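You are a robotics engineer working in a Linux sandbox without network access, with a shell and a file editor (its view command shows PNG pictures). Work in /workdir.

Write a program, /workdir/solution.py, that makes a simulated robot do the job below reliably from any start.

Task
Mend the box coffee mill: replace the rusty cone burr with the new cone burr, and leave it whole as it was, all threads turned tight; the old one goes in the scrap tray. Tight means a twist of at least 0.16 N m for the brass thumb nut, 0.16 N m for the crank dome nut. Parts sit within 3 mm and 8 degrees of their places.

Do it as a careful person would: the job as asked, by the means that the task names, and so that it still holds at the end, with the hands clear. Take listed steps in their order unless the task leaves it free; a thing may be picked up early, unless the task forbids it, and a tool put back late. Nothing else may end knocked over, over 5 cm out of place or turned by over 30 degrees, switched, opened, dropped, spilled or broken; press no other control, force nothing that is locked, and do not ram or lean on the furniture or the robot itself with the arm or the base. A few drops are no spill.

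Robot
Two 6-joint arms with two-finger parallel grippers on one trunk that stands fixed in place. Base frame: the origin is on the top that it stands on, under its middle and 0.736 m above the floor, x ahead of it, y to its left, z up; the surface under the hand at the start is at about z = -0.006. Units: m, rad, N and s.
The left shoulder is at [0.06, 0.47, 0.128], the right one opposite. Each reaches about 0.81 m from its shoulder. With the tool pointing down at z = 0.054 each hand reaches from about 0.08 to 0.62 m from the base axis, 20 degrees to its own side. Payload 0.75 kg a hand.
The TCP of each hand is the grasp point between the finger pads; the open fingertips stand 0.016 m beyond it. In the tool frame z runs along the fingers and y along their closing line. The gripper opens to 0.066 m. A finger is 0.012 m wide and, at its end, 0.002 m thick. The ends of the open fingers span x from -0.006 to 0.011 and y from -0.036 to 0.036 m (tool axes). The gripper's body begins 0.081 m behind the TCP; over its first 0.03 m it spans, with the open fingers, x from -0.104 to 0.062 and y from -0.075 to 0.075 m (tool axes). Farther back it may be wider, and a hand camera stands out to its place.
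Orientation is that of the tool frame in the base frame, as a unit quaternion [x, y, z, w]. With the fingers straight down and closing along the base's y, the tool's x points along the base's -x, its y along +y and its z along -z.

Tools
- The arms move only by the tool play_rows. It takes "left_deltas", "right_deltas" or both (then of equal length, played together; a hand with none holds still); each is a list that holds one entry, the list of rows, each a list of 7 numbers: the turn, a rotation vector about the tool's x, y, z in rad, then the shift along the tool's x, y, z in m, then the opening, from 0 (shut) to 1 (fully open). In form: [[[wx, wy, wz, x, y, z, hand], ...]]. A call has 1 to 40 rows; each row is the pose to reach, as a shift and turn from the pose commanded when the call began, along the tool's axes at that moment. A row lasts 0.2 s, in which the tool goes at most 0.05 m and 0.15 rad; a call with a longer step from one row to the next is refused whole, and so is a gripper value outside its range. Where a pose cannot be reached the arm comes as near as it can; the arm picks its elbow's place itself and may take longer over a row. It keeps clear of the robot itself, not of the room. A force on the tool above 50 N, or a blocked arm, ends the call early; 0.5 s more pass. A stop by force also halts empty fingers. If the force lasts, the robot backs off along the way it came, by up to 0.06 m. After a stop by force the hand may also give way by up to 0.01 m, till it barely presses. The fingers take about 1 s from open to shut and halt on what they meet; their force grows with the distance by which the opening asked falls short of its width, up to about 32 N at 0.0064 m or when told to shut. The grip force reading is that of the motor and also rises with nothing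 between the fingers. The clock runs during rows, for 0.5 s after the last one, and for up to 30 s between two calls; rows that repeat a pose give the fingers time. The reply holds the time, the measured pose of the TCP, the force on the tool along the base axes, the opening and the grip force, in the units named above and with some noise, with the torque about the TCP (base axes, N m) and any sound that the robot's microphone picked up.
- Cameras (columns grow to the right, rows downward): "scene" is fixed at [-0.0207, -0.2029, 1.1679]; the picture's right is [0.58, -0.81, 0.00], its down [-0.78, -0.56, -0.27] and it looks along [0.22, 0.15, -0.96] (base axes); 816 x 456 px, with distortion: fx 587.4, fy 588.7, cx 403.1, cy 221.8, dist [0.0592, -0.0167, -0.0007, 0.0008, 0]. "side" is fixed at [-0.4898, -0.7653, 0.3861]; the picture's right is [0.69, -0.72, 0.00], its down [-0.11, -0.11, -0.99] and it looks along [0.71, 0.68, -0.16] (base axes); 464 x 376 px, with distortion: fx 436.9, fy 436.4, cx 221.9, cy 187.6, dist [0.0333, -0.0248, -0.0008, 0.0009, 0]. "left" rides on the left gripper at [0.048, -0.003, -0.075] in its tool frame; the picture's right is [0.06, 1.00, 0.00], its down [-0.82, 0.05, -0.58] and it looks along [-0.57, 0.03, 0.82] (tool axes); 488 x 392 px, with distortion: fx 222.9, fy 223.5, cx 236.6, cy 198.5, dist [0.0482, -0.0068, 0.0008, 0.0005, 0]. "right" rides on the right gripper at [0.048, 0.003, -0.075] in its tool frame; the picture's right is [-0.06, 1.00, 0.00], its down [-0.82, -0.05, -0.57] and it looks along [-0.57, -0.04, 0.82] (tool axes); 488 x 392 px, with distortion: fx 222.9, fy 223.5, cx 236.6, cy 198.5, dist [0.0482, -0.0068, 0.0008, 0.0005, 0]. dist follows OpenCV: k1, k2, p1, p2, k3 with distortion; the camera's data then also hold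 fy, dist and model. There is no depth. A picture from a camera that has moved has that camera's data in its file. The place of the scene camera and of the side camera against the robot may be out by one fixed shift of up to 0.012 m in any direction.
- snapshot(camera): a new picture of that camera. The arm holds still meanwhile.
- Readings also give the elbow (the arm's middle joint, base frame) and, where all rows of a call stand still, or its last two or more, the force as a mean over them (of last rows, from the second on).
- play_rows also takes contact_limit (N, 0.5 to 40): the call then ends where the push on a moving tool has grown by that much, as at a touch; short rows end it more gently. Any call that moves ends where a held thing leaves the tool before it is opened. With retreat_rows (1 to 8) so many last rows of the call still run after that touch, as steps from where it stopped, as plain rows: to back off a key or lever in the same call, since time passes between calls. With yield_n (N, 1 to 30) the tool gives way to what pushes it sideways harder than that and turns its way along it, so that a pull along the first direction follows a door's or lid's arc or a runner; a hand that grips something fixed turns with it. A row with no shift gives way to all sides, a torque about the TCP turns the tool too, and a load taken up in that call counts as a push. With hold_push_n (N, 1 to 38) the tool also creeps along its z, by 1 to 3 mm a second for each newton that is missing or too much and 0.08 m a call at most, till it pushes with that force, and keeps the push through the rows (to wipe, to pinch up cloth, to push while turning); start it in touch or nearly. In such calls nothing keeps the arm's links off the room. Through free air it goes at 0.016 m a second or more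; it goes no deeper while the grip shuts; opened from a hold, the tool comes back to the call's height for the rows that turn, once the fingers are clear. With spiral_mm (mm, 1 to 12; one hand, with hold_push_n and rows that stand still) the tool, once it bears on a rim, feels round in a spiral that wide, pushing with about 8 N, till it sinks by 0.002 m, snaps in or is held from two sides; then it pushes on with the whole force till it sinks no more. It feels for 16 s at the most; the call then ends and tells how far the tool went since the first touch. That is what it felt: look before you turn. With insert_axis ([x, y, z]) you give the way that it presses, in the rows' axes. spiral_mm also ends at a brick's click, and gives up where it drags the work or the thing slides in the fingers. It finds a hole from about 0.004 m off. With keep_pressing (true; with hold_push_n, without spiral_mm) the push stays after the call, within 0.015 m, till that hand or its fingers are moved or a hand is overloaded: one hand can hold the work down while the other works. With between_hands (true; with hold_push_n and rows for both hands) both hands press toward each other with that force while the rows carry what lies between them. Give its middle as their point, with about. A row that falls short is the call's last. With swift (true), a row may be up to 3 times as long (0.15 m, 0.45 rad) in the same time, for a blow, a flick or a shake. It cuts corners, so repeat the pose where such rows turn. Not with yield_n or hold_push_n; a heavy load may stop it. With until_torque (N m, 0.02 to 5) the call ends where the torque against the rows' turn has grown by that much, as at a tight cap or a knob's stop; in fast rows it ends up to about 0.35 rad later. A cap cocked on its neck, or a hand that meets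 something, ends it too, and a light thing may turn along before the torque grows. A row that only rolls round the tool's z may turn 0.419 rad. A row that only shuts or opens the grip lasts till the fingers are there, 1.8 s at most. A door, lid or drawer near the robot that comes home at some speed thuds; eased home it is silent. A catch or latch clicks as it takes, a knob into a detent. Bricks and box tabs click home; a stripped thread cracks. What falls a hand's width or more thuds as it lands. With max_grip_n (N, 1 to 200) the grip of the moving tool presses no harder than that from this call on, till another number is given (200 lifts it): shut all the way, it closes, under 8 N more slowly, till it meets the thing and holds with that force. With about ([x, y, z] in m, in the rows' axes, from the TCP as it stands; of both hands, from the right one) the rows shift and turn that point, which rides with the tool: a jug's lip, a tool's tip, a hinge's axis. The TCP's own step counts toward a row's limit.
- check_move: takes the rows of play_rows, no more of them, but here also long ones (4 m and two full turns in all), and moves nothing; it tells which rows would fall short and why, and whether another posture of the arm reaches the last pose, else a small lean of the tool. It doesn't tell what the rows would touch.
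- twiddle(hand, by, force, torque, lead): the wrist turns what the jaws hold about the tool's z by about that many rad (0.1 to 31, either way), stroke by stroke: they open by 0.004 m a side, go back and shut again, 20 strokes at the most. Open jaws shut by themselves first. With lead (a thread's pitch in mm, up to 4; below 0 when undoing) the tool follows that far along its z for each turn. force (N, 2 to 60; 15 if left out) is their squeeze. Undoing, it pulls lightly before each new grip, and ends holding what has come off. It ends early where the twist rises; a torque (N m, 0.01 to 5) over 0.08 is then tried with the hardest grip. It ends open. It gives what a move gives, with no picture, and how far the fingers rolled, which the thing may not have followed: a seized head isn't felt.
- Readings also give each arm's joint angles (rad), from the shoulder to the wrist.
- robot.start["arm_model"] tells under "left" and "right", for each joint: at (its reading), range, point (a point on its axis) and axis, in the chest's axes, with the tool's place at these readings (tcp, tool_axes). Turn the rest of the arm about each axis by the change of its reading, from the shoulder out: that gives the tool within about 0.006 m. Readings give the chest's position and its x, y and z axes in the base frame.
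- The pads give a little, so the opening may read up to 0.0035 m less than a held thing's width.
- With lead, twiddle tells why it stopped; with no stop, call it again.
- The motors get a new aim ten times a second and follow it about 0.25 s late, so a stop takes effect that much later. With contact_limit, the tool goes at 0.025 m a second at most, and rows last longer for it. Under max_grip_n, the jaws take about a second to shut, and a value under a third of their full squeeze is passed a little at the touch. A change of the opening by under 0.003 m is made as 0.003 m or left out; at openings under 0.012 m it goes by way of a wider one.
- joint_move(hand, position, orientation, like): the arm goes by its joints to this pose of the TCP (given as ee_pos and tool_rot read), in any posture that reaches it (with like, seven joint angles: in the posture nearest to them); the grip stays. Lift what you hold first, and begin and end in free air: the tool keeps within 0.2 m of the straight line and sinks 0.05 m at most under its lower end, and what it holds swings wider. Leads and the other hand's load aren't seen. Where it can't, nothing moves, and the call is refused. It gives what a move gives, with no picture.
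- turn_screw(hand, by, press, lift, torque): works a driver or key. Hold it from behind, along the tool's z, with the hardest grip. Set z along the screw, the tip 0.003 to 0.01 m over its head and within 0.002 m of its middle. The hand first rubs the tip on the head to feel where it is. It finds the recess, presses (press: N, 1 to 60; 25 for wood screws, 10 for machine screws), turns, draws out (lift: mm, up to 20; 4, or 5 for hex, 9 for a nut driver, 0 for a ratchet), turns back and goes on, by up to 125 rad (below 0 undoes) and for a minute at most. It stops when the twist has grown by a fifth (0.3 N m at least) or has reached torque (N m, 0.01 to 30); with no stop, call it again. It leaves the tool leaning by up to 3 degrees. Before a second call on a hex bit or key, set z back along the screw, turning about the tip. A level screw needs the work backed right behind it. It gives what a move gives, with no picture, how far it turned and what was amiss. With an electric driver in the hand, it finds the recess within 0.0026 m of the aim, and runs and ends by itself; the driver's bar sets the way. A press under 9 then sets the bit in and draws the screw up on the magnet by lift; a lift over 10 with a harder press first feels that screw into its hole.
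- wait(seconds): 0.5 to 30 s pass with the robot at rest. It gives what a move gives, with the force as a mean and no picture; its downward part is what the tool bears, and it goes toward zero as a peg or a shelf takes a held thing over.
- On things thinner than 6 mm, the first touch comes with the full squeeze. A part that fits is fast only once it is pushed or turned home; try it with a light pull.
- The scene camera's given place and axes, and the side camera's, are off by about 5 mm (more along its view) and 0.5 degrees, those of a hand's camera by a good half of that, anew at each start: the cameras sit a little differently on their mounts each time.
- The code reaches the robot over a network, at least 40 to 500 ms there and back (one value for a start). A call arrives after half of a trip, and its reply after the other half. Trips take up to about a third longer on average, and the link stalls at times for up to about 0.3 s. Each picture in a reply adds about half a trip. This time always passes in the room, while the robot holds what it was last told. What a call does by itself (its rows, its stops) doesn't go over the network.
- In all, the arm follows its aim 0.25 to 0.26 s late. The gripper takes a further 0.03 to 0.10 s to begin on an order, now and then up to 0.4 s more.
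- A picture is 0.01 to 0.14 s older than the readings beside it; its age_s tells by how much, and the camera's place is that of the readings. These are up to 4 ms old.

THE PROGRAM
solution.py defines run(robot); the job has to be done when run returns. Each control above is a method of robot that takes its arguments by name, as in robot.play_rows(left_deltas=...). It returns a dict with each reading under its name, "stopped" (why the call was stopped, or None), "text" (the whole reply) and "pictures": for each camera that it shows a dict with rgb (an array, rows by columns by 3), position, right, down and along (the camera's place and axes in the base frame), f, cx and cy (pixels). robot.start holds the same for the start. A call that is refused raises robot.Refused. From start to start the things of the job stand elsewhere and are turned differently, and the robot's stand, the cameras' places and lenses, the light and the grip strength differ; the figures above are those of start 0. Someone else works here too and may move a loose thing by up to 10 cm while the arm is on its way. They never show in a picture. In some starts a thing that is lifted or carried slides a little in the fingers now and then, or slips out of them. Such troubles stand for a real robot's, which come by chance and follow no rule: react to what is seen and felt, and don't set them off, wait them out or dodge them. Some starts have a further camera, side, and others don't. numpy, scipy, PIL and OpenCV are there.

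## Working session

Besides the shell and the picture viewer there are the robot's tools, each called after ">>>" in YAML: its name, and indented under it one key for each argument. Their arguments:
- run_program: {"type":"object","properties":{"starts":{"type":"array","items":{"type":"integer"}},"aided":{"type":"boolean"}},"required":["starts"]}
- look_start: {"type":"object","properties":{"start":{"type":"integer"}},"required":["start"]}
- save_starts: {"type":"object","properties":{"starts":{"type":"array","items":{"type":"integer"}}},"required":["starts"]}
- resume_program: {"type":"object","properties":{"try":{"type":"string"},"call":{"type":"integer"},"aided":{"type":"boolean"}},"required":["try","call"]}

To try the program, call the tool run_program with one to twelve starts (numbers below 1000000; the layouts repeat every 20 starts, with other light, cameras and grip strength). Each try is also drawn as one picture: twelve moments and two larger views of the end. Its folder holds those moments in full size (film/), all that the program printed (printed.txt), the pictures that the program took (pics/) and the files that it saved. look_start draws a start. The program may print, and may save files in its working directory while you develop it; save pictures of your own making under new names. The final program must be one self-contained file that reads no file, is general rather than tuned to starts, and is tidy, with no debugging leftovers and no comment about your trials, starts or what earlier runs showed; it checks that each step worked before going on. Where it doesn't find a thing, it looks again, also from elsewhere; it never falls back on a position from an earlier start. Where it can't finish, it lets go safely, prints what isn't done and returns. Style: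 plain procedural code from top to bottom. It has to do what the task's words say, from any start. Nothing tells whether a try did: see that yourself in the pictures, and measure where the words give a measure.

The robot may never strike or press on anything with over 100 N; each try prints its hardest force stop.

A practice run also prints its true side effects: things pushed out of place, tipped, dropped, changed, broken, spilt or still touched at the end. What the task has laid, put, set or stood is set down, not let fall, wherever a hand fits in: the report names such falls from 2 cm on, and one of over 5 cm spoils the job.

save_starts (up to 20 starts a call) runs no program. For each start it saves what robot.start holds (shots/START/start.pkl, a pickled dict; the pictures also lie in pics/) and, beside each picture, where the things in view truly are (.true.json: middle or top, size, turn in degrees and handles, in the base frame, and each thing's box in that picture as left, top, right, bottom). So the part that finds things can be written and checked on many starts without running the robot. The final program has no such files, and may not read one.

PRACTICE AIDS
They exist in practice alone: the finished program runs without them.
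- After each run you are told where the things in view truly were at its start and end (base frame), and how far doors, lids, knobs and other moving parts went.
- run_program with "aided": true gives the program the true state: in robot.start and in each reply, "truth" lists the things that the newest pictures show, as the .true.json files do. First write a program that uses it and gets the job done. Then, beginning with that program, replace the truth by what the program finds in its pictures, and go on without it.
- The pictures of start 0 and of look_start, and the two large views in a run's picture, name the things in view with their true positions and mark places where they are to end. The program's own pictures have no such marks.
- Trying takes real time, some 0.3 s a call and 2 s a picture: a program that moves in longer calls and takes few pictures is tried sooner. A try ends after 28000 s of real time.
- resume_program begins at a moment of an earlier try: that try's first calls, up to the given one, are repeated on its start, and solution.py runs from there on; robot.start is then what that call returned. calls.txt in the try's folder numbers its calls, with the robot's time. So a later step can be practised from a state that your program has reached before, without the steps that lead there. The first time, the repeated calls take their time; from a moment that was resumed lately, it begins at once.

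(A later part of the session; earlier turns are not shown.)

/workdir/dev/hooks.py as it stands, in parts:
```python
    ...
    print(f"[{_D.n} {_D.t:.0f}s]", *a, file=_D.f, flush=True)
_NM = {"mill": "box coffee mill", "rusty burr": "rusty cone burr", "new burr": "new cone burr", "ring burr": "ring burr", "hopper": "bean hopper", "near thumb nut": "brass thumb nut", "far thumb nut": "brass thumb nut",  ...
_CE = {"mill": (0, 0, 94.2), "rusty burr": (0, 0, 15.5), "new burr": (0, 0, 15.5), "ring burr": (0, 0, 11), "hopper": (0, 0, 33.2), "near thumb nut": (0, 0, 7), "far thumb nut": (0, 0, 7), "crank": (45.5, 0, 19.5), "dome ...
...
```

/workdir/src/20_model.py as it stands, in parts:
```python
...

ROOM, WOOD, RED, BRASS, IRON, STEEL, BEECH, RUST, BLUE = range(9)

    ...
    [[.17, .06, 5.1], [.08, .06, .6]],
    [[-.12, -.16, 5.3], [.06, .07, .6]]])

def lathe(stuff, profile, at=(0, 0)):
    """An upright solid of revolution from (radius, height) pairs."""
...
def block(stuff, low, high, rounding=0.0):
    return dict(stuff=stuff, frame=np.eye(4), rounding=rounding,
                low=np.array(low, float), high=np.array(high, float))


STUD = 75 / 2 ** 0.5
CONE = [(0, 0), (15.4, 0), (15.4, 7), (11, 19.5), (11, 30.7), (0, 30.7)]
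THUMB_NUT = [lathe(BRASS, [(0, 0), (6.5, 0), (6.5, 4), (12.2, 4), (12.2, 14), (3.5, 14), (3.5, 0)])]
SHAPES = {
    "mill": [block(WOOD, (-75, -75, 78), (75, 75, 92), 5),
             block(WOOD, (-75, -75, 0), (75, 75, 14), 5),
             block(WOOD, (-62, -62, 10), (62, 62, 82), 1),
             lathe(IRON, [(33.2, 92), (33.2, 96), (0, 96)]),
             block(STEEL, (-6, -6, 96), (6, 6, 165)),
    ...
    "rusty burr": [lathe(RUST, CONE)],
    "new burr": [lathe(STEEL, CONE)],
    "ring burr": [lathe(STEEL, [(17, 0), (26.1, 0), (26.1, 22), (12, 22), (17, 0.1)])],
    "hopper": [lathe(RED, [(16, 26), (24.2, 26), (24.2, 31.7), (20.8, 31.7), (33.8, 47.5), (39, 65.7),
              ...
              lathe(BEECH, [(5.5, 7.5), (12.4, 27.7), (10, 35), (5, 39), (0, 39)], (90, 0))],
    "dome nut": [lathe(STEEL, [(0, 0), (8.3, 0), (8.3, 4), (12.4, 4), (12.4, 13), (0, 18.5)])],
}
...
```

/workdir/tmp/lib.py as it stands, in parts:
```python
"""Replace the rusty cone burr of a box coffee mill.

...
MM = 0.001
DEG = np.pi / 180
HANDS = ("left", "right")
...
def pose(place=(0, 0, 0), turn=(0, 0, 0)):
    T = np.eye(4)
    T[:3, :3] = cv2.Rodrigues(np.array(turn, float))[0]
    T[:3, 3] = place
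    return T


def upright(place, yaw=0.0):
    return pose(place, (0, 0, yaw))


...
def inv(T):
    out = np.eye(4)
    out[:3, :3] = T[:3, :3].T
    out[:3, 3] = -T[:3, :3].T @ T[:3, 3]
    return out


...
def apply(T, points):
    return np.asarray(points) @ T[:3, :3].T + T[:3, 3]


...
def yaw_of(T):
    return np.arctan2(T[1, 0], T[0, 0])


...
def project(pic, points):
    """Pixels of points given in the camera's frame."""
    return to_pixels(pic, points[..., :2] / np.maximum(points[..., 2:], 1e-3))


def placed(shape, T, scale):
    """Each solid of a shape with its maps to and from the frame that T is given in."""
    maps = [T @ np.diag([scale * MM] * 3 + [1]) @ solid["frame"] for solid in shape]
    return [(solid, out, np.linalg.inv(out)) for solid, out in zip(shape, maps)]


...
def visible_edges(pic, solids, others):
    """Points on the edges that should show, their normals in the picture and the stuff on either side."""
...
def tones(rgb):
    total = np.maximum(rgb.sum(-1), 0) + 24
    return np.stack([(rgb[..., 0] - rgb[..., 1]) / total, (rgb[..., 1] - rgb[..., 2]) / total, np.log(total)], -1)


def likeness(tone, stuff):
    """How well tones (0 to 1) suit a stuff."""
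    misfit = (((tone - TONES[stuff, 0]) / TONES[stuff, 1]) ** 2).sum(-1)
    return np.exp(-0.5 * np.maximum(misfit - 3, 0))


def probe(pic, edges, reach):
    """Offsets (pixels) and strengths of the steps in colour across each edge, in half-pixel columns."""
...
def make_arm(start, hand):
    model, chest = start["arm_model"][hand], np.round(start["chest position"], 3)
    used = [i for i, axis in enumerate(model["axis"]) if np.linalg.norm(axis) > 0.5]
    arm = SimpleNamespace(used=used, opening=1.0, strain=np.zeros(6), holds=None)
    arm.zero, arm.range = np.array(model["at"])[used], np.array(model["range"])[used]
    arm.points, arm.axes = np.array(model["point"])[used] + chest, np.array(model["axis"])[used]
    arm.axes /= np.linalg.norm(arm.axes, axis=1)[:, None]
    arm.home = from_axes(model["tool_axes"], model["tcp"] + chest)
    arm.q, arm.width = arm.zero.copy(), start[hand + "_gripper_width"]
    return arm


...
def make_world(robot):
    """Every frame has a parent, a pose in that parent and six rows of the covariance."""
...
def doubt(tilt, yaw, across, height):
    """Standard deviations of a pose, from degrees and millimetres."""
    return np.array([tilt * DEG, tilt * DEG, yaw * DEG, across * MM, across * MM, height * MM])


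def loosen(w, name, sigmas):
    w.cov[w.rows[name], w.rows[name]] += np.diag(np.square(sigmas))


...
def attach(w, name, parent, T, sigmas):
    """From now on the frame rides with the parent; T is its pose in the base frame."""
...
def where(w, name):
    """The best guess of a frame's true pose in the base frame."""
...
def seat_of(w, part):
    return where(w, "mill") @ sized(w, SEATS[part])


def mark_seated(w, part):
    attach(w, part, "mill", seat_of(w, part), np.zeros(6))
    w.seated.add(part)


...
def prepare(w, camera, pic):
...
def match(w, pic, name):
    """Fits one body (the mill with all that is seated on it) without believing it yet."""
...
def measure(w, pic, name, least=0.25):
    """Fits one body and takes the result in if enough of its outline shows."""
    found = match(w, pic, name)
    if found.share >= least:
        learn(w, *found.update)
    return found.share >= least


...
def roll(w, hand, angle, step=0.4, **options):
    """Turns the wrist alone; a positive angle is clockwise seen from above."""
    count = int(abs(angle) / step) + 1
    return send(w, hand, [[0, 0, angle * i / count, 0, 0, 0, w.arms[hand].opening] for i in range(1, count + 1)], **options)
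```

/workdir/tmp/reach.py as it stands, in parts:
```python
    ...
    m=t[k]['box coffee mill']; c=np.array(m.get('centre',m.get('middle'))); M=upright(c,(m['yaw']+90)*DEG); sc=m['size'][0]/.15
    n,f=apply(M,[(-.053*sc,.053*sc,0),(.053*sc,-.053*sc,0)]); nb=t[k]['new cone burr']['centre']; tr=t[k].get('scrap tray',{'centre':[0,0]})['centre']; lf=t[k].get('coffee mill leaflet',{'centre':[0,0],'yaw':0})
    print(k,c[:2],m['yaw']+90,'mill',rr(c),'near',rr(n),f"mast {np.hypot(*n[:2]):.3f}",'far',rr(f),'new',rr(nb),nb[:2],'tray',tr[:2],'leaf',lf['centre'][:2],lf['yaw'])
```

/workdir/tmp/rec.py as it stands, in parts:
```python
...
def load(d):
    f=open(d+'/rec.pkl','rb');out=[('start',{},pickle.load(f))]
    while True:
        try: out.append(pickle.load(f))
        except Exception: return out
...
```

View /workdir/tmp/m.jpg

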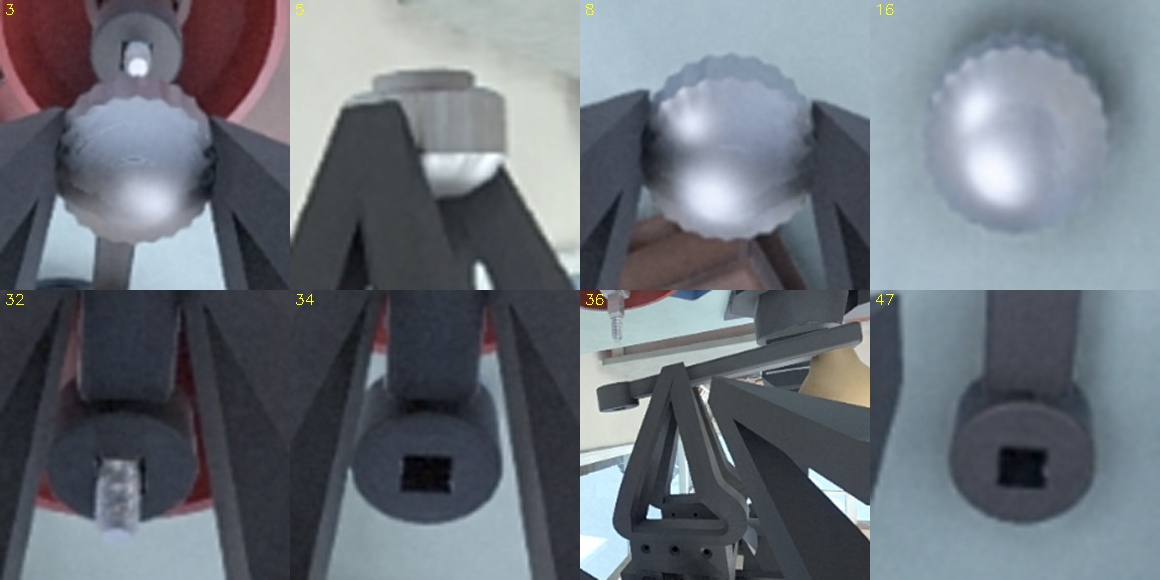

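```bash
cd /workdir; python3 - <<'E'
s=open('src/20_model.py').read()
s=s.replace("RUST, BLUE = range(9)","RUST, BLUE, MIRROR = range(10)").replace("""[.06, .07, .6]]])""","""[.06, .07, .6]],
    [[.03, .02, 5.5], [.15, .15, 1.]]])""")
open('src/20_model.py','w').write(s)
E
cat src/*.py > tmp/lib.py; cd tmp; cat > dims2.py <<'E'
import sys,pickle,rec,glob,lib,copy
from lib import *
np.set_printoptions(suppress=True,precision=2,linewidth=200)
def thumb(p): return [lathe(MIRROR,[(0,0),(6.5,0),(6.5,p.z0),(p.r0,p.z0),(12.1,p.z1)]),lathe(BRASS,[(12.1,p.z1),(p.rt,14),(p.rh,14),(p.rh,0)])]
def dome(p): return [lathe(MIRROR,[(0,0),(8.3,0),(8.3,p.z0),(p.r0,p.z0),(12.2,p.z1),(p.rt,18.5),(0,18.5)])]
def cone(p): return [lathe(MIRROR,[(0,0),(p.r0,0),(p.r1,p.z0),(11,p.z1),(11,p.z2),(p.rt,31),(0,31)])]
N,F,D='near thumb nut','far thumb nut','dome nut'
J={'t':(thumb,dict(z0=4.5,r0=12.1,z1=13,rt=11.3,rh=3.2),[('018',n,N) for n in (7,9,15,18,20,22)]+[('009',n,N) for n in (3,5,42,46,54)]+[('009',n,F) for n in (57,59,96,100,108)]),
 'd':(dome,dict(z0=3.5,r0=12.2,z1=12,rt=5),[('008',n,D) for n in (3,5,8,16)]+[('004',n,D) for n in (7,9,14,16,24,30)]),
 'c':(cone,dict(r0=15.2,r1=15.2,z0=7,z1=19.5,z2=30,rt=10.3),[('014',n,'new burr') for n in (4,6,10,14,16,18)])}
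f,P,S=J[sys.argv[1]]; V=[]; R={}
for d,n,part in S:
    d+='_start4'; R.setdefault(d,None); R[d]=R[d] or rec.load('../runs/'+d)
    w=SimpleNamespace(**pickle.load(open(f'../runs/{d}/st/{n:04d}.pkl','rb'))); c,p=rec.pic(R[d],n); pic=prepare(w,c,p); pic['spacing']=1.5
    T=where(w,part); par=w.parent[part]
    if par in HANDS: T[:3,:3]=where(w,par)[:3,:3]@np.diag([-1,1,-1])
    w.cov[:]=0; attach(w,part,par,T,doubt(0,0,2.5,2.5)); V.append((w,pic,part,n))
def refit(show=False):
    for w,pic,part,n in V:
        SHAPES[part]=f(SimpleNamespace(**P)); m=match(w,pic,part); attach(w,part,w.parent[part],m.pose,doubt(0,0,1,1))
        if show:
            v=copy.deepcopy(w); loosen(v,part,doubt(5,0,0,0)); k=match(v,pic,part); print(n,w.parent[part],round(m.share,2),k.update[2][:2]/DEG,w.local[part][:3,3]*1000 if w.parent[part] in HANDS else '')
def score(P):
    tot=0;n=0
    for w,pic,part,_ in V:
        e=visible_edges(pic,placed(f(SimpleNamespace(**P)),inv(where(w,pic['camera']))@where(w,part),w.scale),[])
        o,s=probe(pic,e,4); tot+=(e['weight']*(s*np.exp(-.5*(o/.8)**2)).max(1)).sum(); n+=e['weight'].sum()
    return tot/n
for rep in range(4):
    refit()
    for k in P:
        xs=P[k]+np.arange(-3,4)*(0.4 if 'z' in k else 0.2)/(rep/2+1); ys=np.array([score({**P,k:x}) for x in xs])
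        wt=np.exp((ys-ys.max())/0.003); P[k]=round(float((xs*wt).sum()/wt.sum()),2)
    print(P,round(ys.max(),3),flush=True)
refit(True)
E
export OMP_NUM_THREADS=1; for k in t d c; do python3 dims2.py $k; done
```

```text
{'z0': 4.57, 'r0': 12.13, 'z1': 13.0, 'rt': 11.24, 'rh': 3.16} 0.571
{'z0': 4.68, 'r0': 12.14, 'z1': 12.99, 'rt': 11.24, 'rh': 3.18} 0.572
{'z0': 4.72, 'r0': 12.16, 'z1': 12.96, 'rt': 11.24, 'rh': 3.18} 0.573
{'z0': 4.76, 'r0': 12.18, 'z1': 12.9, 'rt': 11.23, 'rh': 3.19} 0.575
7 table 0.69 [ 0.62 -2.38] 
9 table 0.7 [0.6 0.7] 
15 left 0.67 [0.69 0.4 ] [ 2.61 -0.16 18.82]
18 left 0.64 [-1.08  0.28] [ 2.94 -0.35 17.9 ]
20 left 0.62 [0.82 0.39] [ 3.01 -0.13 17.77]
22 left 0.57 [0.33 0.48] [ 2.92 -0.19 17.98]
3 mill 0.83 [-1.22 -1.21] 
5 mill 0.68 [-0.19  1.55] 
42 left 0.63 [-1.37  0.85] [ 3.31 -0.23 20.4 ]
46 left 0.78 [-0.66  0.11] [ 2.91 -0.16 21.32]
54 table 0.74 [-0.48  1.27] 
57 mill 0.57 [-0.13 -0.09] 
59 mill 0.58 [0.4  0.81] 
96 left 0.55 [-0.65 -1.54] [ 1.02 -0.2   7.87]
100 left 0.76 [-0.64 -1.15] [ 1.14 -0.17  7.62]
108 table 0.74 [ 0.29 -0.36] 
{'z0': 3.43, 'r0': 12.19, 'z1': 12.01, 'rt': 5.25} 0.326
{'z0': 3.46, 'r0': 12.17, 'z1': 12.02, 'rt': 5.3} 0.324
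{'z0': 3.46, 'r0': 12.15, 'z1': 12.04, 'rt': 5.32} 0.324
{'z0': 3.46, 'r0': 12.13, 'z1': 12.08, 'rt': 5.31} 0.324
3 left 0.69 [-1.52  0.18] [ 2.75 -0.14 17.31]
5 left 0.46 [2.36 0.63] [ 0.47  1.87 20.4 ]
8 left 0.73 [ 1.17 -0.27] [ 2.69 -0.16 17.2 ]
16 table 0.56 [-1.66  0.13] 
7 mill 0.62 [-0.58 -0.12] 
9 mill 0.69 [0.24 0.4 ] 
14 mill 0.26 [6.46 3.29] 
16 mill 0.72 [ 0.06 -0.33] 
24 mill 0.67 [ 0.47 -0.04] 
30 mill 0.66 [ 0.4  -0.56] 
{'r0': 15.36, 'r1': 15.02, 'z0': 6.95, 'z1': 19.79, 'z2': 30.0, 'rt': 10.3} 0.493
{'r0': 15.41, 'r1': 14.96, 'z0': 6.89, 'z1': 19.89, 'z2': 29.98, 'rt': 10.38} 0.503
{'r0': 15.45, 'r1': 14.95, 'z0': 6.87, 'z1': 19.93, 'z2': 29.98, 'rt': 10.38} 0.505
{'r0': 15.45, 'r1': 14.95, 'z0': 6.82, 'z1': 19.95, 'z2': 29.99, 'rt': 10.39} 0.509
4 table 0.45 [0.03 1.87] 
6 table 0.52 [0.51 0.21] 
10 left 0.51 [0.87 5.25] [ 2.82 -0.05 31.2 ]
14 left 0.51 [0.2  0.43] [ 4.01 -0.15 29.61]
16 left 0.47 [0.95 6.79] [ 3.66 -0.14 29.84]
18 left 0.45 [1.09 6.64] [ 3.77 -0.16 29.9 ]
```

```bash
cd /workdir; python3 - <<'E'
s=open('src/20_model.py').read()
s=s.replace("THUMB_NUT = [lathe(BRASS, [(0, 0), (6.5, 0), (6.5, 4), (12.2, 4), (12.2, 14), (3.5, 14), (3.5, 0)])]","""THUMB_NUT = [lathe(MIRROR, [(0, 0), (6.5, 0), (6.5, 4.7), (12.15, 4.7), (12.15, 13)]),
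             lathe(BRASS, [(12.15, 13), (11.25, 14), (3.2, 14), (3.2, 0)])]""")
s=s.replace("[lathe(STEEL, [(0, 0), (8.3, 0), (8.3, 4), (12.4, 4), (12.4, 13), (0, 18.5)])]","[lathe(MIRROR, [(0, 0), (8.3, 0), (8.3, 3.5), (12.2, 3.5), (12.2, 12), (5.3, 18.5), (0, 18.5)])]")
s=s.replace("CONE = [(0, 0), (15.4, 0), (15.4, 7), (11, 19.5), (11, 30.7), (0, 30.7)]","CONE = [(0, 0), (15.4, 0), (15, 7), (11, 20), (11, 30), (10.4, 31), (0, 31)]").replace('"new burr": [lathe(STEEL, CONE)]','"new burr": [lathe(MIRROR, CONE)]')
open('src/20_model.py','w').write(s)
import json
for k in (0,1,2,3,4,5,6,7):
    d=json.load(open(f'shots/{k}/pics/000_scene.true.json')); d=d if isinstance(d,list) else d['things']
    T={t['name']:t for t in d}
    print(k,*[[round(x*1000) for x in T[n]['size']] for n in ('box coffee mill','brass thumb nut','crank dome nut','ring burr','new cone burr','rusty cone burr') if n in T])
E
cat src/*.py > tmp/lib.py; cd tmp; cat > dims3.py <<'E'
import sys,pickle,rec,glob,lib,copy
from lib import *
np.set_printoptions(suppress=True,precision=1,linewidth=200)
N,F,D='near thumb nut','far thumb nut','dome nut'; R={}
for d,n,part in [('009',n,N) for n in (3,5)]+[('009',n,F) for n in (3,5,12,57,59)]+[('008',n,N) for n in (3,25,32,34,50,52)]+[('004',n,D) for n in (7,9,16,24,30,36)]+[('013',n,'ring burr') for n in (46,48,52)]+[('013',n,'rusty burr') for n in (87,89,93)]+[('017',8,'new burr'),('017',37,'ring burr')]:
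    d+='_start4'; R.setdefault(d,None); R[d]=R[d] or rec.load('../runs/'+d)
    w=SimpleNamespace(**pickle.load(open(f'../runs/{d}/st/{n:04d}.pkl','rb'))); c,p=rec.pic(R[d],n); pic=prepare(w,c,p)
    attach(w,part,'mill',seat_of(w,part),doubt(0,0,2,2)); measure(w,pic,'mill');  pic['spacing']=1.5; m=match(w,pic,part); cam=inv(where(w,pic['camera']))
    a,b=apply(cam@m.pose,(0,0,.012)),apply(cam@seat_of(w,part),(0,0,.012))
    print(d[:3],n,part,round(w.scale,3),round(m.share,2),'dist',round(np.linalg.norm(b)*1000),'ratio %.3f'%(np.linalg.norm(a)/np.linalg.norm(b)),(m.pose-seat_of(w,part))[:3,3]*1000)
E
python3 dims3.py
```

```text
0 [159, 159, 199] [26, 25, 15] [26, 25, 20] [55, 55, 23] [33, 33, 33] [33, 33, 33]
1 [157, 157, 198] [26, 25, 15] [26, 25, 19] [55, 55, 23] [33, 33, 33] [33, 33, 33]
2 [145, 145, 183] [24, 23, 14] [24, 23, 18] [50, 50, 21] [31, 31, 30] [31, 31, 30]
3 [152, 152, 190] [25, 24, 14] [25, 24, 19] [53, 53, 22] [32, 32, 31] [32, 32, 31]
4 [155, 155, 194] [26, 25, 14] [26, 25, 19] [54, 54, 23] [33, 33, 32] [33, 33, 32]
5 [143, 143, 180] [24, 23, 13] [24, 23, 18] [50, 50, 21] [30, 30, 30] [30, 30, 30]
6 [145, 145, 182] [24, 23, 14] [24, 23, 18] [50, 50, 21] [30, 30, 30] [30, 30, 30]
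7 [144, 144, 181] [24, 23, 13] [24, 23, 18] [50, 50, 21] [30, 30, 30] [30, 30, 30]
009 3 near thumb nut 1.031 0.84 dist 210 ratio 1.000 [ 0.4  0.7 -0.2]
009 5 near thumb nut 1.031 0.68 dist 121 ratio 0.978 [-0.2  1.3  2.3]
009 3 far thumb nut 1.031 0.0 dist 281 ratio 1.000 [ 0. -0.  0.]
009 5 far thumb nut 1.031 0.0 dist 222 ratio 1.000 [ 0. -0.  0.]
009 12 far thumb nut 1.031 0.0 dist 207 ratio 1.000 [ 0. -0.  0.]
009 57 far thumb nut 1.03 0.55 dist 201 ratio 0.989 [-0.3  1.1  2. ]
009 59 far thumb nut 1.03 0.57 dist 126 ratio 0.969 [-0.6  2.   3.3]
008 3 near thumb nut 1.028 0.55 dist 220 ratio 1.000 [-0.8  0.8  0.6]
008 25 near thumb nut 1.03 0.67 dist 209 ratio 0.975 [-1.1 -0.9  5.2]
008 32 near thumb nut 1.031 0.61 dist 131 ratio 0.964 [-1.2 -1.4  4.4]
008 34 near thumb nut 1.032 0.67 dist 173 ratio 0.970 [-1.  -1.3  4.9]
008 50 near thumb nut 1.031 0.48 dist 188 ratio 0.970 [ 0.6 -4.7  3.5]
008 52 near thumb nut 1.031 0.61 dist 172 ratio 0.964 [-0.6 -3.6  5.1]
004 7 dome nut 1.014 0.69 dist 166 ratio 0.974 [-1.6 -1.2  3.9]
004 9 dome nut 1.017 0.66 dist 164 ratio 0.973 [-0.6 -2.3  3.7]
004 16 dome nut 1.026 0.7 dist 162 ratio 0.970 [-0.5  2.2  4.4]
004 24 dome nut 1.028 0.67 dist 119 ratio 0.964 [-0.6  1.2  4.1]
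004 30 dome nut 1.029 0.66 dist 97 ratio 0.962 [-0.7  1.4  3.3]
004 36 dome nut 1.029 0.67 dist 98 ratio 0.962 [-0.8  1.3  3.4]
013 46 ring burr 1.033 0.77 dist 213 ratio 1.026 [ 2.4 -1.6 -4.9]
013 48 ring burr 1.033 0.59 dist 126 ratio 1.017 [ 1.3 -0.8 -1.8]
013 52 ring burr 1.033 0.59 dist 101 ratio 1.016 [ 1.4 -0.6 -1.2]
013 87 rusty burr 1.032 0.48 dist 214 ratio 0.997 [0.2 0.1 0.7]
013 89 rusty burr 1.032 0.41 dist 135 ratio 0.985 [-0.3  1.   1.7]
013 93 rusty burr 1.032 0.37 dist 109 ratio 0.993 [-0.1  0.7  0.5]
017 8 new burr 1.034 0.43 dist 134 ratio 0.999 [ 0.3  0.4 -0. ]
017 37 ring burr 1.034 0.65 dist 123 ratio 1.021 [ 0.4 -1.8 -2.1]
```

```bash
cd /workdir; python3 - <<'E'
s=open('src/20_model.py').read()
s=s.replace("(12.15, 4.7), (12.15, 13)","(12.55, 4.7), (12.55, 13)").replace("(12.15, 13), (11.25, 14), (3.2, 14), (3.2, 0)","(12.55, 13), (11.6, 14), (3.3, 14), (3.3, 0)")
s=s.replace("(12.2, 3.5), (12.2, 12), (5.3, 18.5)","(12.65, 3.5), (12.65, 12), (5.5, 18.5)").replace("(26.1, 0), (26.1, 22), (12, 22)","(26, 0), (25.6, 22), (11.8, 22)")
open('src/20_model.py','w').write(s)
E
cat > src/60_find.py <<'E'
# ---------------------------------------------------------------- finding things on the table

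CELL = 2 * MM
GRID = np.stack(np.meshgrid(np.arange(-0.16, 0.68, CELL), np.arange(-0.7, 0.8, CELL), indexing="ij"), -1)


def from_above(w, pic, height):
    """The tones of a picture laid out on a level above the table, and which cells it shows."""
    level = np.full(GRID.shape[:2], where(w, "table")[2, 3] + height)
    points = apply(inv(where(w, pic["camera"])), np.dstack([GRID, level]))
    uv = project(pic, points).astype(np.float32)
    hidden = cv2.remap(pic["hidden"], uv, None, cv2.INTER_NEAREST, borderValue=1)
    colour = cv2.remap(pic["soft"], uv, None, cv2.INTER_LINEAR, borderMode=cv2.BORDER_REPLICATE)
    return tones(colour), (hidden == 0) & (points[..., 2] > 0.03)


E
cat src/*.py > tmp/lib.py; cd tmp; cat > sv.py <<'E'
import pickle,json,lib
from lib import *
np.set_printoptions(suppress=True,precision=1,linewidth=200)
def start(k):
    st=pickle.load(open(f'/workdir/shots/{k}/start.pkl','rb')); w=make_world(SimpleNamespace(start=st)); T={}
    import glob
    for f in glob.glob(f'/workdir/shots/{k}/pics/*.true.json'):
        d=json.load(open(f)); d=d if isinstance(d,list) else d['things']
        T.update({t['name']:t for t in d})
    return w,prepare(w,'scene',st['pictures']['scene']),T,st
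E
python3 - <<'E'
from sv import *
ims=[]
for k in range(20):
    w,pic,T,st=start(k)
    print(k,np.array(st['left_ee_pos'])*100,np.array(st['right_ee_pos'])*100,np.array(pic['position'])*100,end=' | ' if k%2==0 else '\n')
    P=apply(inv(where(w,pic['camera'])),np.dstack([GRID,np.zeros(GRID.shape[:2])])); im=cv2.remap(pic['rgb'],project(pic,P).astype(np.float32),None,1)[::-1,::-1,::-1]
    im=cv2.resize(im,None,fx=.5,fy=.5,interpolation=cv2.INTER_AREA); cv2.putText(im,str(k),(4,14),0,.5,(0,255,255),1); ims.append(im)
cv2.imwrite('m.jpg',np.vstack([np.hstack(ims[i:i+4]) for i in range(0,20,4)]))
E
```

```text
0 [27.3 31.6 32.8] [ 30.  -47.   32.5] [ -2.1 -20.3 116.8] | 1 [26.8 10.8 32.9] [ 27.  -10.4  32.8] [-10.1 -21.5 110.2]
2 [26.4 11.6 32.9] [ 26.9 -10.4  30.6] [-20.7 -33.5 135.8] | 3 [27.6 22.1 31.9] [ 30.  -47.   32.5] [-13.4 -30.8 104. ]
4 [27.2 22.6 32.1] [ 30.  -47.   32.5] [  6.  -23.6 111.4] | 5 [30.6 17.7 31.2] [ 26.7 -10.9  31.2] [-10.1  12.7 109. ]
6 [28.3 21.1 31.5] [ 30.  -47.   32.5] [ -5.6 -28.2 103.4] | 7 [25.8 12.9 31. ] [27.2 -9.7 30.9] [-12.4 -19.  137.4]
8 [30.1 47.  32.5] [ 28.1 -21.4  32.2] [  0.1  -0.  120.2] | 9 [29.3 41.2 32.5] [ 29.1 -20.   31.4] [ -4.5 -14.5 107.3]
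10 [27.3 22.5 31.8] [ 30.1 -47.   32.5] [-11.8 -31.9 105.5] | 11 [26.9 10.6 32.6] [ 30.  -47.   32.4] [-10.1 -31.9 111. ]
12 [29.3 19.8 32.9] [ 30.1 -47.   32.4] [ -9.2 -30.2 108.3] | 13 [30.6 17.9 31.7] [27.1 -9.9 31.6] [ 30.4  19.2 147.9]
14 [26.  12.4 31.2] [27.1 -9.9 31.2] [-26.   15.  140.2] | 15 [26.3 12.  31. ] [ 26.7 -11.   30.9] [ -6.5  11.6 111.2]
16 [27.3 22.6 31.4] [28.1 -6.5 31.4] [ 29.9  16.3 151.2] | 17 [28.4 21.  31.3] [ 30.1 -47.   32.5] [ -6.5 -31.  104.5]
18 [26.3 11.9 33.2] [ 25.3 -14.   33.2] [ -8.7 -33.  105.5] | 19 [26.4 11.8 32.6] [27.3 -9.5 32.6] [ 63.1  64.3 122.2]
```

View /workdir/tmp/m.jpg

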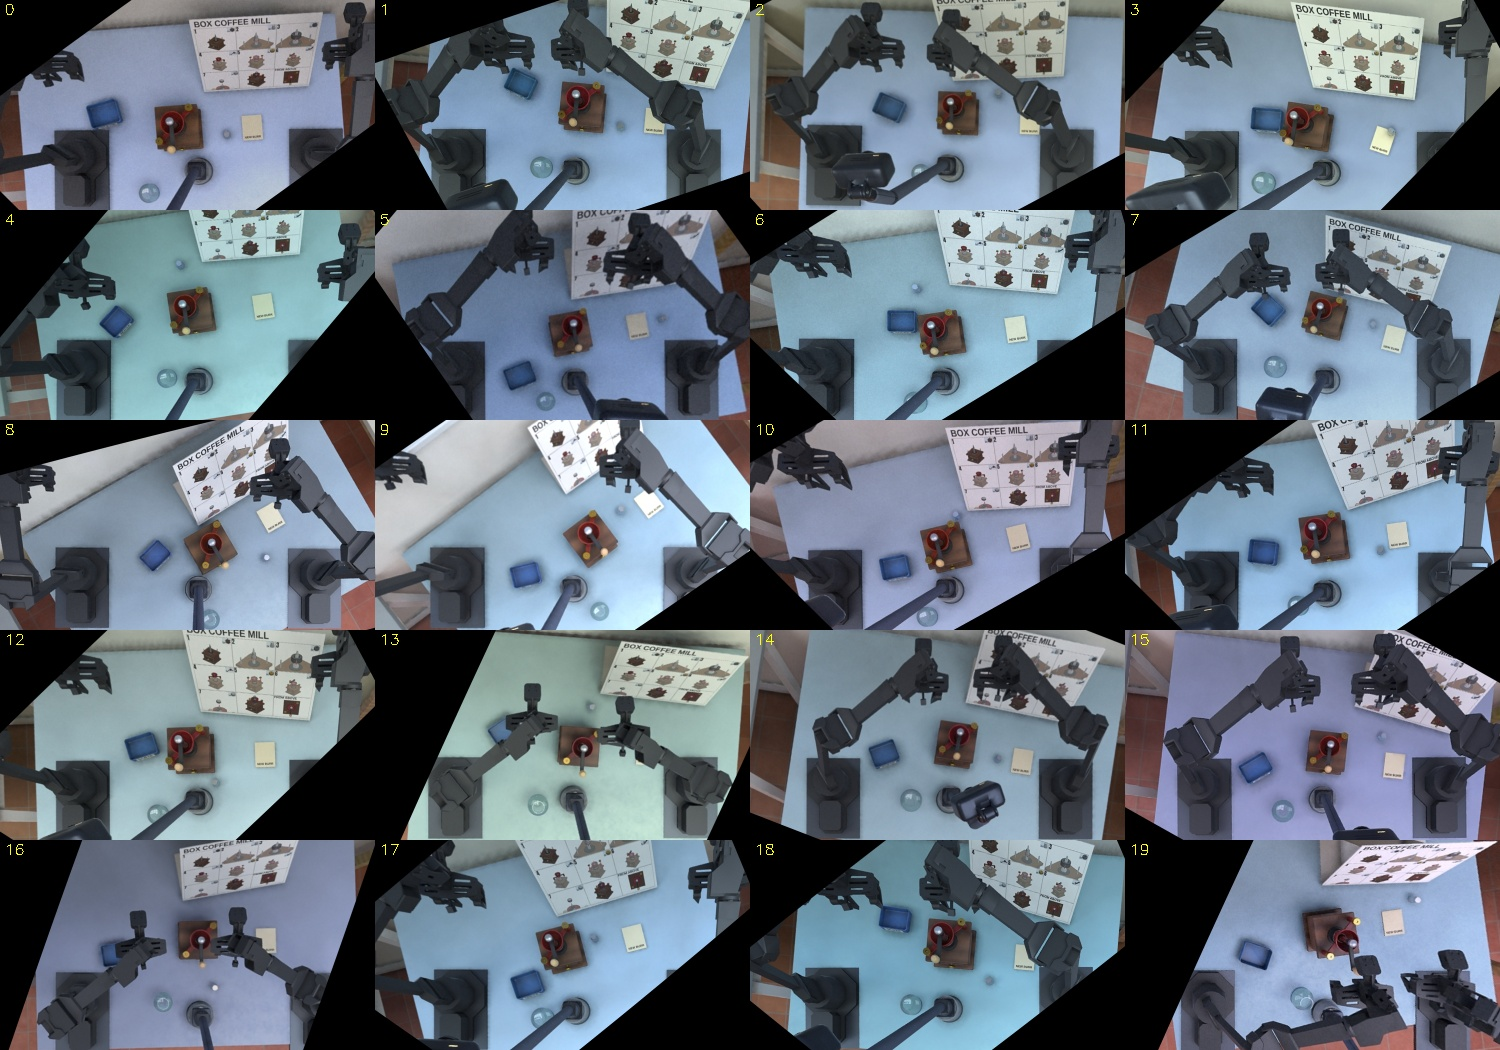

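>>> save_starts:
  starts: [20,21,22,23,24,25,26,27,28,29,30,31,32,33,34,35,36,37,38,39]

```text
shots/20: start.pkl, pics/000_scene.true.json, pics/000_right.true.json, pics/000_left.true.json, pics/000_side.true.json
shots/21: start.pkl, pics/000_scene.true.json, pics/000_right.true.json, pics/000_left.true.json, pics/000_side.true.json
shots/22: start.pkl, pics/000_scene.true.json, pics/000_right.true.json, pics/000_left.true.json, pics/000_side.true.json
shots/23: start.pkl, pics/000_scene.true.json, pics/000_right.true.json, pics/000_left.true.json, pics/000_side.true.json
shots/24: start.pkl, pics/000_scene.true.json, pics/000_right.true.json, pics/000_left.true.json, pics/000_side.true.json
shots/25: start.pkl, pics/000_scene.true.json, pics/000_right.true.json, pics/000_left.true.json, pics/000_side.true.json
shots/26: start.pkl, pics/000_scene.true.json, pics/000_right.true.json, pics/000_left.true.json, pics/000_side.true.json
shots/27: start.pkl, pics/000_scene.true.json, pics/000_right.true.json, pics/000_left.true.json, pics/000_side.true.json
shots/28: start.pkl, pics/000_scene.true.json, pics/000_right.true.json, pics/000_left.true.json, pics/000_side.true.json
shots/29: start.pkl, pics/000_scene.true.json, pics/000_right.true.json, pics/000_left.true.json, pics/000_side.true.json
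shots/30: start.pkl, pics/000_scene.true.json, pics/000_right.true.json, pics/000_left.true.json, pics/000_side.true.json
shots/31: start.pkl, pics/000_scene.true.json, pics/000_right.true.json, pics/000_left.true.json, pics/000_side.true.json
shots/32: start.pkl, pics/000_scene.true.json, pics/000_right.true.json, pics/000_left.true.json, pics/000_side.true.json
shots/33: start.pkl, pics/000_scene.true.json, pics/000_right.true.json, pics/000_left.true.json, pics/000_side.true.json
shots/34: start.pkl, pics/000_scene.true.json, pics/000_right.true.json, pics/000_left.true.json, pics/000_side.true.json
shots/35: start.pkl, pics/000_scene.true.json, pics/000_right.true.json, pics/000_left.true.json, pics/000_side.true.json
shots/36: start.pkl, pics/000_scene.true.json, pics/000_right.true.json, pics/000_left.true.json, pics/000_side.true.json
shots/37: start.pkl, pics/000_scene.true.json, pics/000_right.true.json, pics/000_left.true.json, pics/000_side.true.json
shots/38: start.pkl, pics/000_scene.true.json, pics/000_right.true.json, pics/000_left.true.json, pics/000_side.true.json
shots/39: start.pkl, pics/000_scene.true.json, pics/000_right.true.json, pics/000_left.true.json, pics/000_side.true.json
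```

```bash
cd /workdir; python3 - <<'E'
s=open('src/20_model.py').read()
s=s.replace("""(5.5, 18.5), (0, 18.5)])],
""","""(5.5, 18.5), (0, 18.5)])],
    "tray": [block(BLUE, (-56, -45, 21), (56, 45, 27), 3), block(BLUE, (-52, -41, 0), (52, 41, 24), 3)],
""")
open('src/20_model.py','w').write(s)
E
cat > src/60_find.py <<'E'
# ---------------------------------------------------------------- finding things on the table

CELL = 2 * MM
GRID = np.stack(np.meshgrid(np.arange(-0.16, 0.68, CELL), np.arange(-0.7, 0.8, CELL), indexing="ij"), -1)

# The round patch that gives a thing away from above: stuff, radius, place (mm), and the turns to try (degrees).
PATCHES = {
    "mill": (RED, 39, (0, 0, 150), range(0, 360, 15)),
    "tray": (BLUE, 48, (0, 0, 15), range(0, 180, 20)),
    "rusty burr": (RUST, 15, (0, 0, 18), [0]),
    "new burr": (STEEL, 15, (0, 0, 18), [0]),
    "ring burr": (STEEL, 26, (0, 0, 15), [0]),
    "hopper": (RED, 39, (0, 0, 55), range(0, 180, 20)),
    "near thumb nut": (BRASS, 13, (0, 0, 12), [0]),
    "far thumb nut": (BRASS, 13, (0, 0, 12), [0]),
    "crank": (BEECH, 13, (90, 0, 28), range(0, 360, 15)),
    "dome nut": (STEEL, 13, (0, 0, 12), [0]),
}


def cell_of(points):
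    index = np.round((np.asarray(points)[..., :2] - GRID[0, 0]) / CELL).astype(int)
    return tuple(np.moveaxis(np.clip(index, 0, np.array(GRID.shape[:2]) - 1), -1, 0))


def blurred(cells, radius):
    return cv2.GaussianBlur(cells.astype(np.float32), (0, 0), radius / CELL)


def distance_to(cells):
    return cv2.distanceTransform((~cells).astype(np.uint8), cv2.DIST_L2, 5) * CELL


def from_above(w, pic, height):
    """The tones of a picture laid out on a level above the table, their steepness, and the cells that it shows."""
    level = np.full(GRID.shape[:2], where(w, "table")[2, 3] + height)
    points = apply(inv(where(w, pic["camera"])), np.dstack([GRID, level]))
    uv = project(pic, points).astype(np.float32)
    hidden = cv2.remap(pic["hidden"], uv, None, cv2.INTER_NEAREST, borderValue=1)
    tone = tones(cv2.remap(pic["soft"], uv, None, cv2.INTER_LINEAR, borderMode=cv2.BORDER_REPLICATE))
    steepness = np.linalg.norm(np.gradient(blurred(tone * (3, 3, 1), 2.5 * MM), axis=(0, 1)), axis=(0, 3))
    return tone, steepness, (hidden == 0) & (points[..., 2] > 0.03)


def bare_table(w, pic):
    """The cells where a picture shows nothing but the table: smooth regions of its colour."""
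    tone, steepness, shown = from_above(w, pic, 0)
    near = shown & (np.linalg.norm(GRID - (0.15, 0), axis=2) < 0.35)
    smooth = shown & (steepness < 0.012 + 2 * np.percentile(steepness[near], 30))
    usual = np.median(tone[near & smooth], axis=0)
    count, labels, stats, _ = cv2.connectedComponentsWithStats((distance_to(~smooth) > 5 * MM).astype(np.uint8))
    regions = [i for i in range(1, count) if stats[i, cv2.CC_STAT_AREA] > 2500
               and (np.abs(np.median(tone[labels == i], axis=0) - usual) < (0.025, 0.025, 0.45)).all()]
    return distance_to(np.isin(labels, regions)) < 7 * MM


def likely_places(w, pic, name, allowed):
    """Where a picture shows patches of a thing's stuff and size that stand out all round, the best first."""
    stuff, radius, place, _ = PATCHES[name]
    tone, steepness, shown = from_above(w, pic, place[2] * MM)
    looks = blurred(np.dstack([tone * (4, 4, 1), 3 * np.minimum(steepness, 0.06)]), 0.4 * radius * MM)
    contrasts = []
    for angle in np.arange(12) * 30 * DEG:
        shift = np.round(1.8 * radius * MM / CELL * np.array([np.cos(angle), np.sin(angle)])).astype(int)
        contrasts.append(np.linalg.norm(looks - np.roll(looks, shift, (0, 1)), axis=2))
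    contrast = np.sort(contrasts, axis=0)[1:6].mean(0)
    merit = contrast / (contrast + 0.15) * blurred(likeness(tone, stuff), 0.5 * radius * MM) * shown * allowed
    places = []
    while len(places) < 5 and merit.max() > 0.12:
        best = np.unravel_index(merit.argmax(), merit.shape)
        places.append((merit[best], GRID[best]))
        merit[np.linalg.norm(GRID - GRID[best], axis=2) < 2 * radius * MM] = 0
    return places


def stand(w, name, T, sigmas):
    """Notes that a thing stands upright on the table, under the pose T."""
    attach(w, name, "table", upright((*T[:2, 3], where(w, "table")[2, 3]), yaw_of(T)), sigmas)


def sightings(w, pic, name, allowed):
    """Upright poses in which a picture may show a thing, with their merits, the best first."""
    _, _, place, turns = PATCHES[name]
    trial = SimpleNamespace(**dict(vars(w), parent=dict(w.parent), local=dict(w.local), seated=set(w.seated),
                                   cov=w.cov.copy()))
    found = []
    for merit, spot in likely_places(w, pic, name, allowed)[:5 if len(turns) == 1 else 2]:
        fits = []
        for turn in turns:
            T = upright((*spot, 0), turn * DEG) @ pose(-np.array(place) * MM)
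            stand(trial, name, T, doubt(0, 6 * (len(turns) > 1), 4, 0))
            fits.append(match(trial, pic, name))
        best = max(fits, key=lambda f: f.share)
        found.append((merit * best.share, best.pose))
    return sorted(found, key=lambda pair: -pair[0])


E
cat src/*.py > tmp/lib.py; cd tmp; export OMP_NUM_THREADS=1; cat > sv1.py <<'E'
from sv import *
import sys,time
ims=[]
for k in range(int(sys.argv[1]),int(sys.argv[2])):
    w,pic,T,st=start(k); t=time.time()
    free=bare_table(w,pic); allowed=np.minimum(blurred(free,0.04)/0.35,1); out=[]
    for n,tn in (('mill','box coffee mill'),('tray','scrap tray'),('new burr','new cone burr')):
        if n=='mill':
            stand(w,'mill',np.eye(4),doubt(0,0,0,0))
            for p in list(w.seated): mark_seated(w,p)
        S=sightings(w,pic,n,allowed if n=='new burr' else 1)
        if not S: out.append('NONE'); continue
        stand(w,n,S[0][1],doubt(0,2,3,0)); tr=T.get(tn,dict(centre=[9,9],yaw=0))
        e=np.linalg.norm(S[0][1][:2,3]-tr['centre'][:2])*1000; dy=yaw_of(S[0][1])/DEG-tr['yaw']
        out.append(f"{e:.0f}mm "+{'mill':f"{(dy+90)%360-180:.0f}d",'tray':f"{(dy+90)%180-90:.0f}d"}.get(n,'')+' '+'/'.join(f'{m*100:.0f}' for m,_ in S[:3]))
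    print(k,' | '.join(out),f'{time.time()-t:.0f}s',flush=True)
    P=apply(inv(where(w,pic['camera'])),np.dstack([GRID,np.zeros(GRID.shape[:2])])); im=cv2.remap(pic['rgb'],project(pic,P).astype(np.float32),None,1)
    im[free]=(255,255,200); im=cv2.resize(im[::-1,::-1,::-1],None,fx=.4,fy=.4,interpolation=cv2.INTER_AREA); cv2.putText(im,str(k),(4,14),0,.5,(0,0,255),1); ims.append(im)
cv2.imwrite(f'm{sys.argv[1]}.jpg',np.vstack([np.hstack(ims[i:i+4]) for i in range(0,20,4)]))
E
python3 sv1.py 20 40 > o2.txt & python3 sv1.py 0 20; wait; cat o2.txt
```

```text
0 18mm 0d 40/3 | 46mm 0d 41/9 | 481mm  41/28/28 14s
1 23mm -0d 40/1 | 18mm -0d 46/16 | 518mm  27/26/18 16s
2 24mm -1d 34/1 | 18mm -1d 45/3 | 527mm  43/40/28 12s
3 15mm 0d 38/2 | 29mm -1d 45/7 | 406mm  34/31/24 12s
4 12mm -0d 34/1 | 26mm -1d 48/25 | 581mm  41/39/38 13s
5 670mm -174d 5/3 | 6mm 1d 51/21 | 590mm  39/38/34 8s
6 24mm -1d 38/3 | 89mm -0d 46/15 | 601mm  41/32/29 16s
7 15mm -1d 36/4 | 4mm -0d 46/26 | 406mm  28/20/19 12s
8 692mm 90d 4/2 | 12481mm -46d 50/8 | 393mm  30/25/22 13s
9 7mm -0d 35/4 | 12552mm -76d 47/10 | 674mm  47/44/36 12s
10 3mm 1d 40/2 | 12mm 0d 40/7 | 475mm  39/31/30 12s
11 35mm -0d 42/4 | 12mm -1d 53/15 | 384mm  35/25/25 13s
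12 17mm -0d 38/7 | 58mm 1d 41/6 | 549mm  41/33/25 15s
13 3mm -0d 32/1 | 38mm -0d 24/5 | 227mm  53/37/36 11s
14 20mm -1d 36/21 | 39mm -1d 62/14 | 335mm  36/30/29 12s
15 680mm -0d 4/2 | 35mm 1d 48/16 | 397mm  49/31/23 11s
16 20mm -1d 35/1 | 21mm 1d 27/7 | 121mm  55/35/26 11s
17 11mm 0d 36/2 | 9mm -1d 47/14 | 438mm  41/36/29 15s
18 14mm 0d 39/7 | 9mm 0d 34/14 | 592mm  39/34/32 16s
19 16mm -0d 33/4 | 19mm -1d 36/11 | 819mm  34/31/30 12s
20 29mm -0d 37/22 | 53mm -0d 37/8 | 511mm  39/27/26 15s
21 16mm -1d 40/1 | 19mm -2d 50/12 | 539mm  27/22/22 15s
22 557mm 167d 3/3 | 3mm 0d 40/10 | 431mm  35/27/22 15s
23 3mm 0d 41/3 | 27mm 0d 32/2 | 632mm  31/26/25 15s
24 9mm -1d 39/2 | 27mm -0d 43/5 | 626mm  29/24/23 13s
25 21mm 0d 34/3 | 4mm 1d 48/27 | 477mm  42/29/27 9s
26 10mm -0d 39/2 | 77mm 0d 44/14 | 608mm  43/31/28 13s
27 13mm -1d 28/2 | 2mm -1d 40/13 | 324mm  40/23/21 16s
28 13mm -0d 33/1 | 12495mm -47d 50/19 | 307mm  32/31/25 13s
29 1mm -1d 37/5 | 12696mm -0d 33/32 | 124mm  37/36/23 12s
30 1mm -0d 37/5 | 26mm -1d 47/14 | 463mm  33/31/29 13s
31 20mm 0d 37/1 | 7mm -0d 61/20 | 697mm  33/30/24 10s
32 12mm -1d 38/2 | 20mm 0d 37/15 | 562mm  40/35/27 13s
33 13mm 0d 41/3 | 11mm 1d 44/6 | 352mm  32/22/16 13s
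34 13mm -0d 38/5 | 23mm 0d 39/1 | 414mm  45/35/33 15s
35 20mm 0d 33/9 | 35mm 1d 50/6 | 296mm  42/37/37 12s
36 20mm -1d 41/5 | 30mm -1d 52/9 | 319mm  42/31/29 12s
37 17mm 0d 43/3 | 3mm -1d 47/5 | 439mm  38/28/27 15s
38 632mm 103d 4/3 | 21mm -1d 28/3 | 162mm  53/28/27 9s
39 712mm 179d 4/3 | 54mm -1d 46/4 | 197mm  34/30/27 12s/workdir/tmp/lib.py:255: RuntimeWarning: invalid value encountered in divide
  return np.c_[a + np.outer(share, b - a), np.tile((b - a) / length, (count, 1))]
/workdir/tmp/lib.py:255: RuntimeWarning: invalid value encountered in divide
  return np.c_[a + np.outer(share, b - a), np.tile((b - a) / length, (count, 1))]
```

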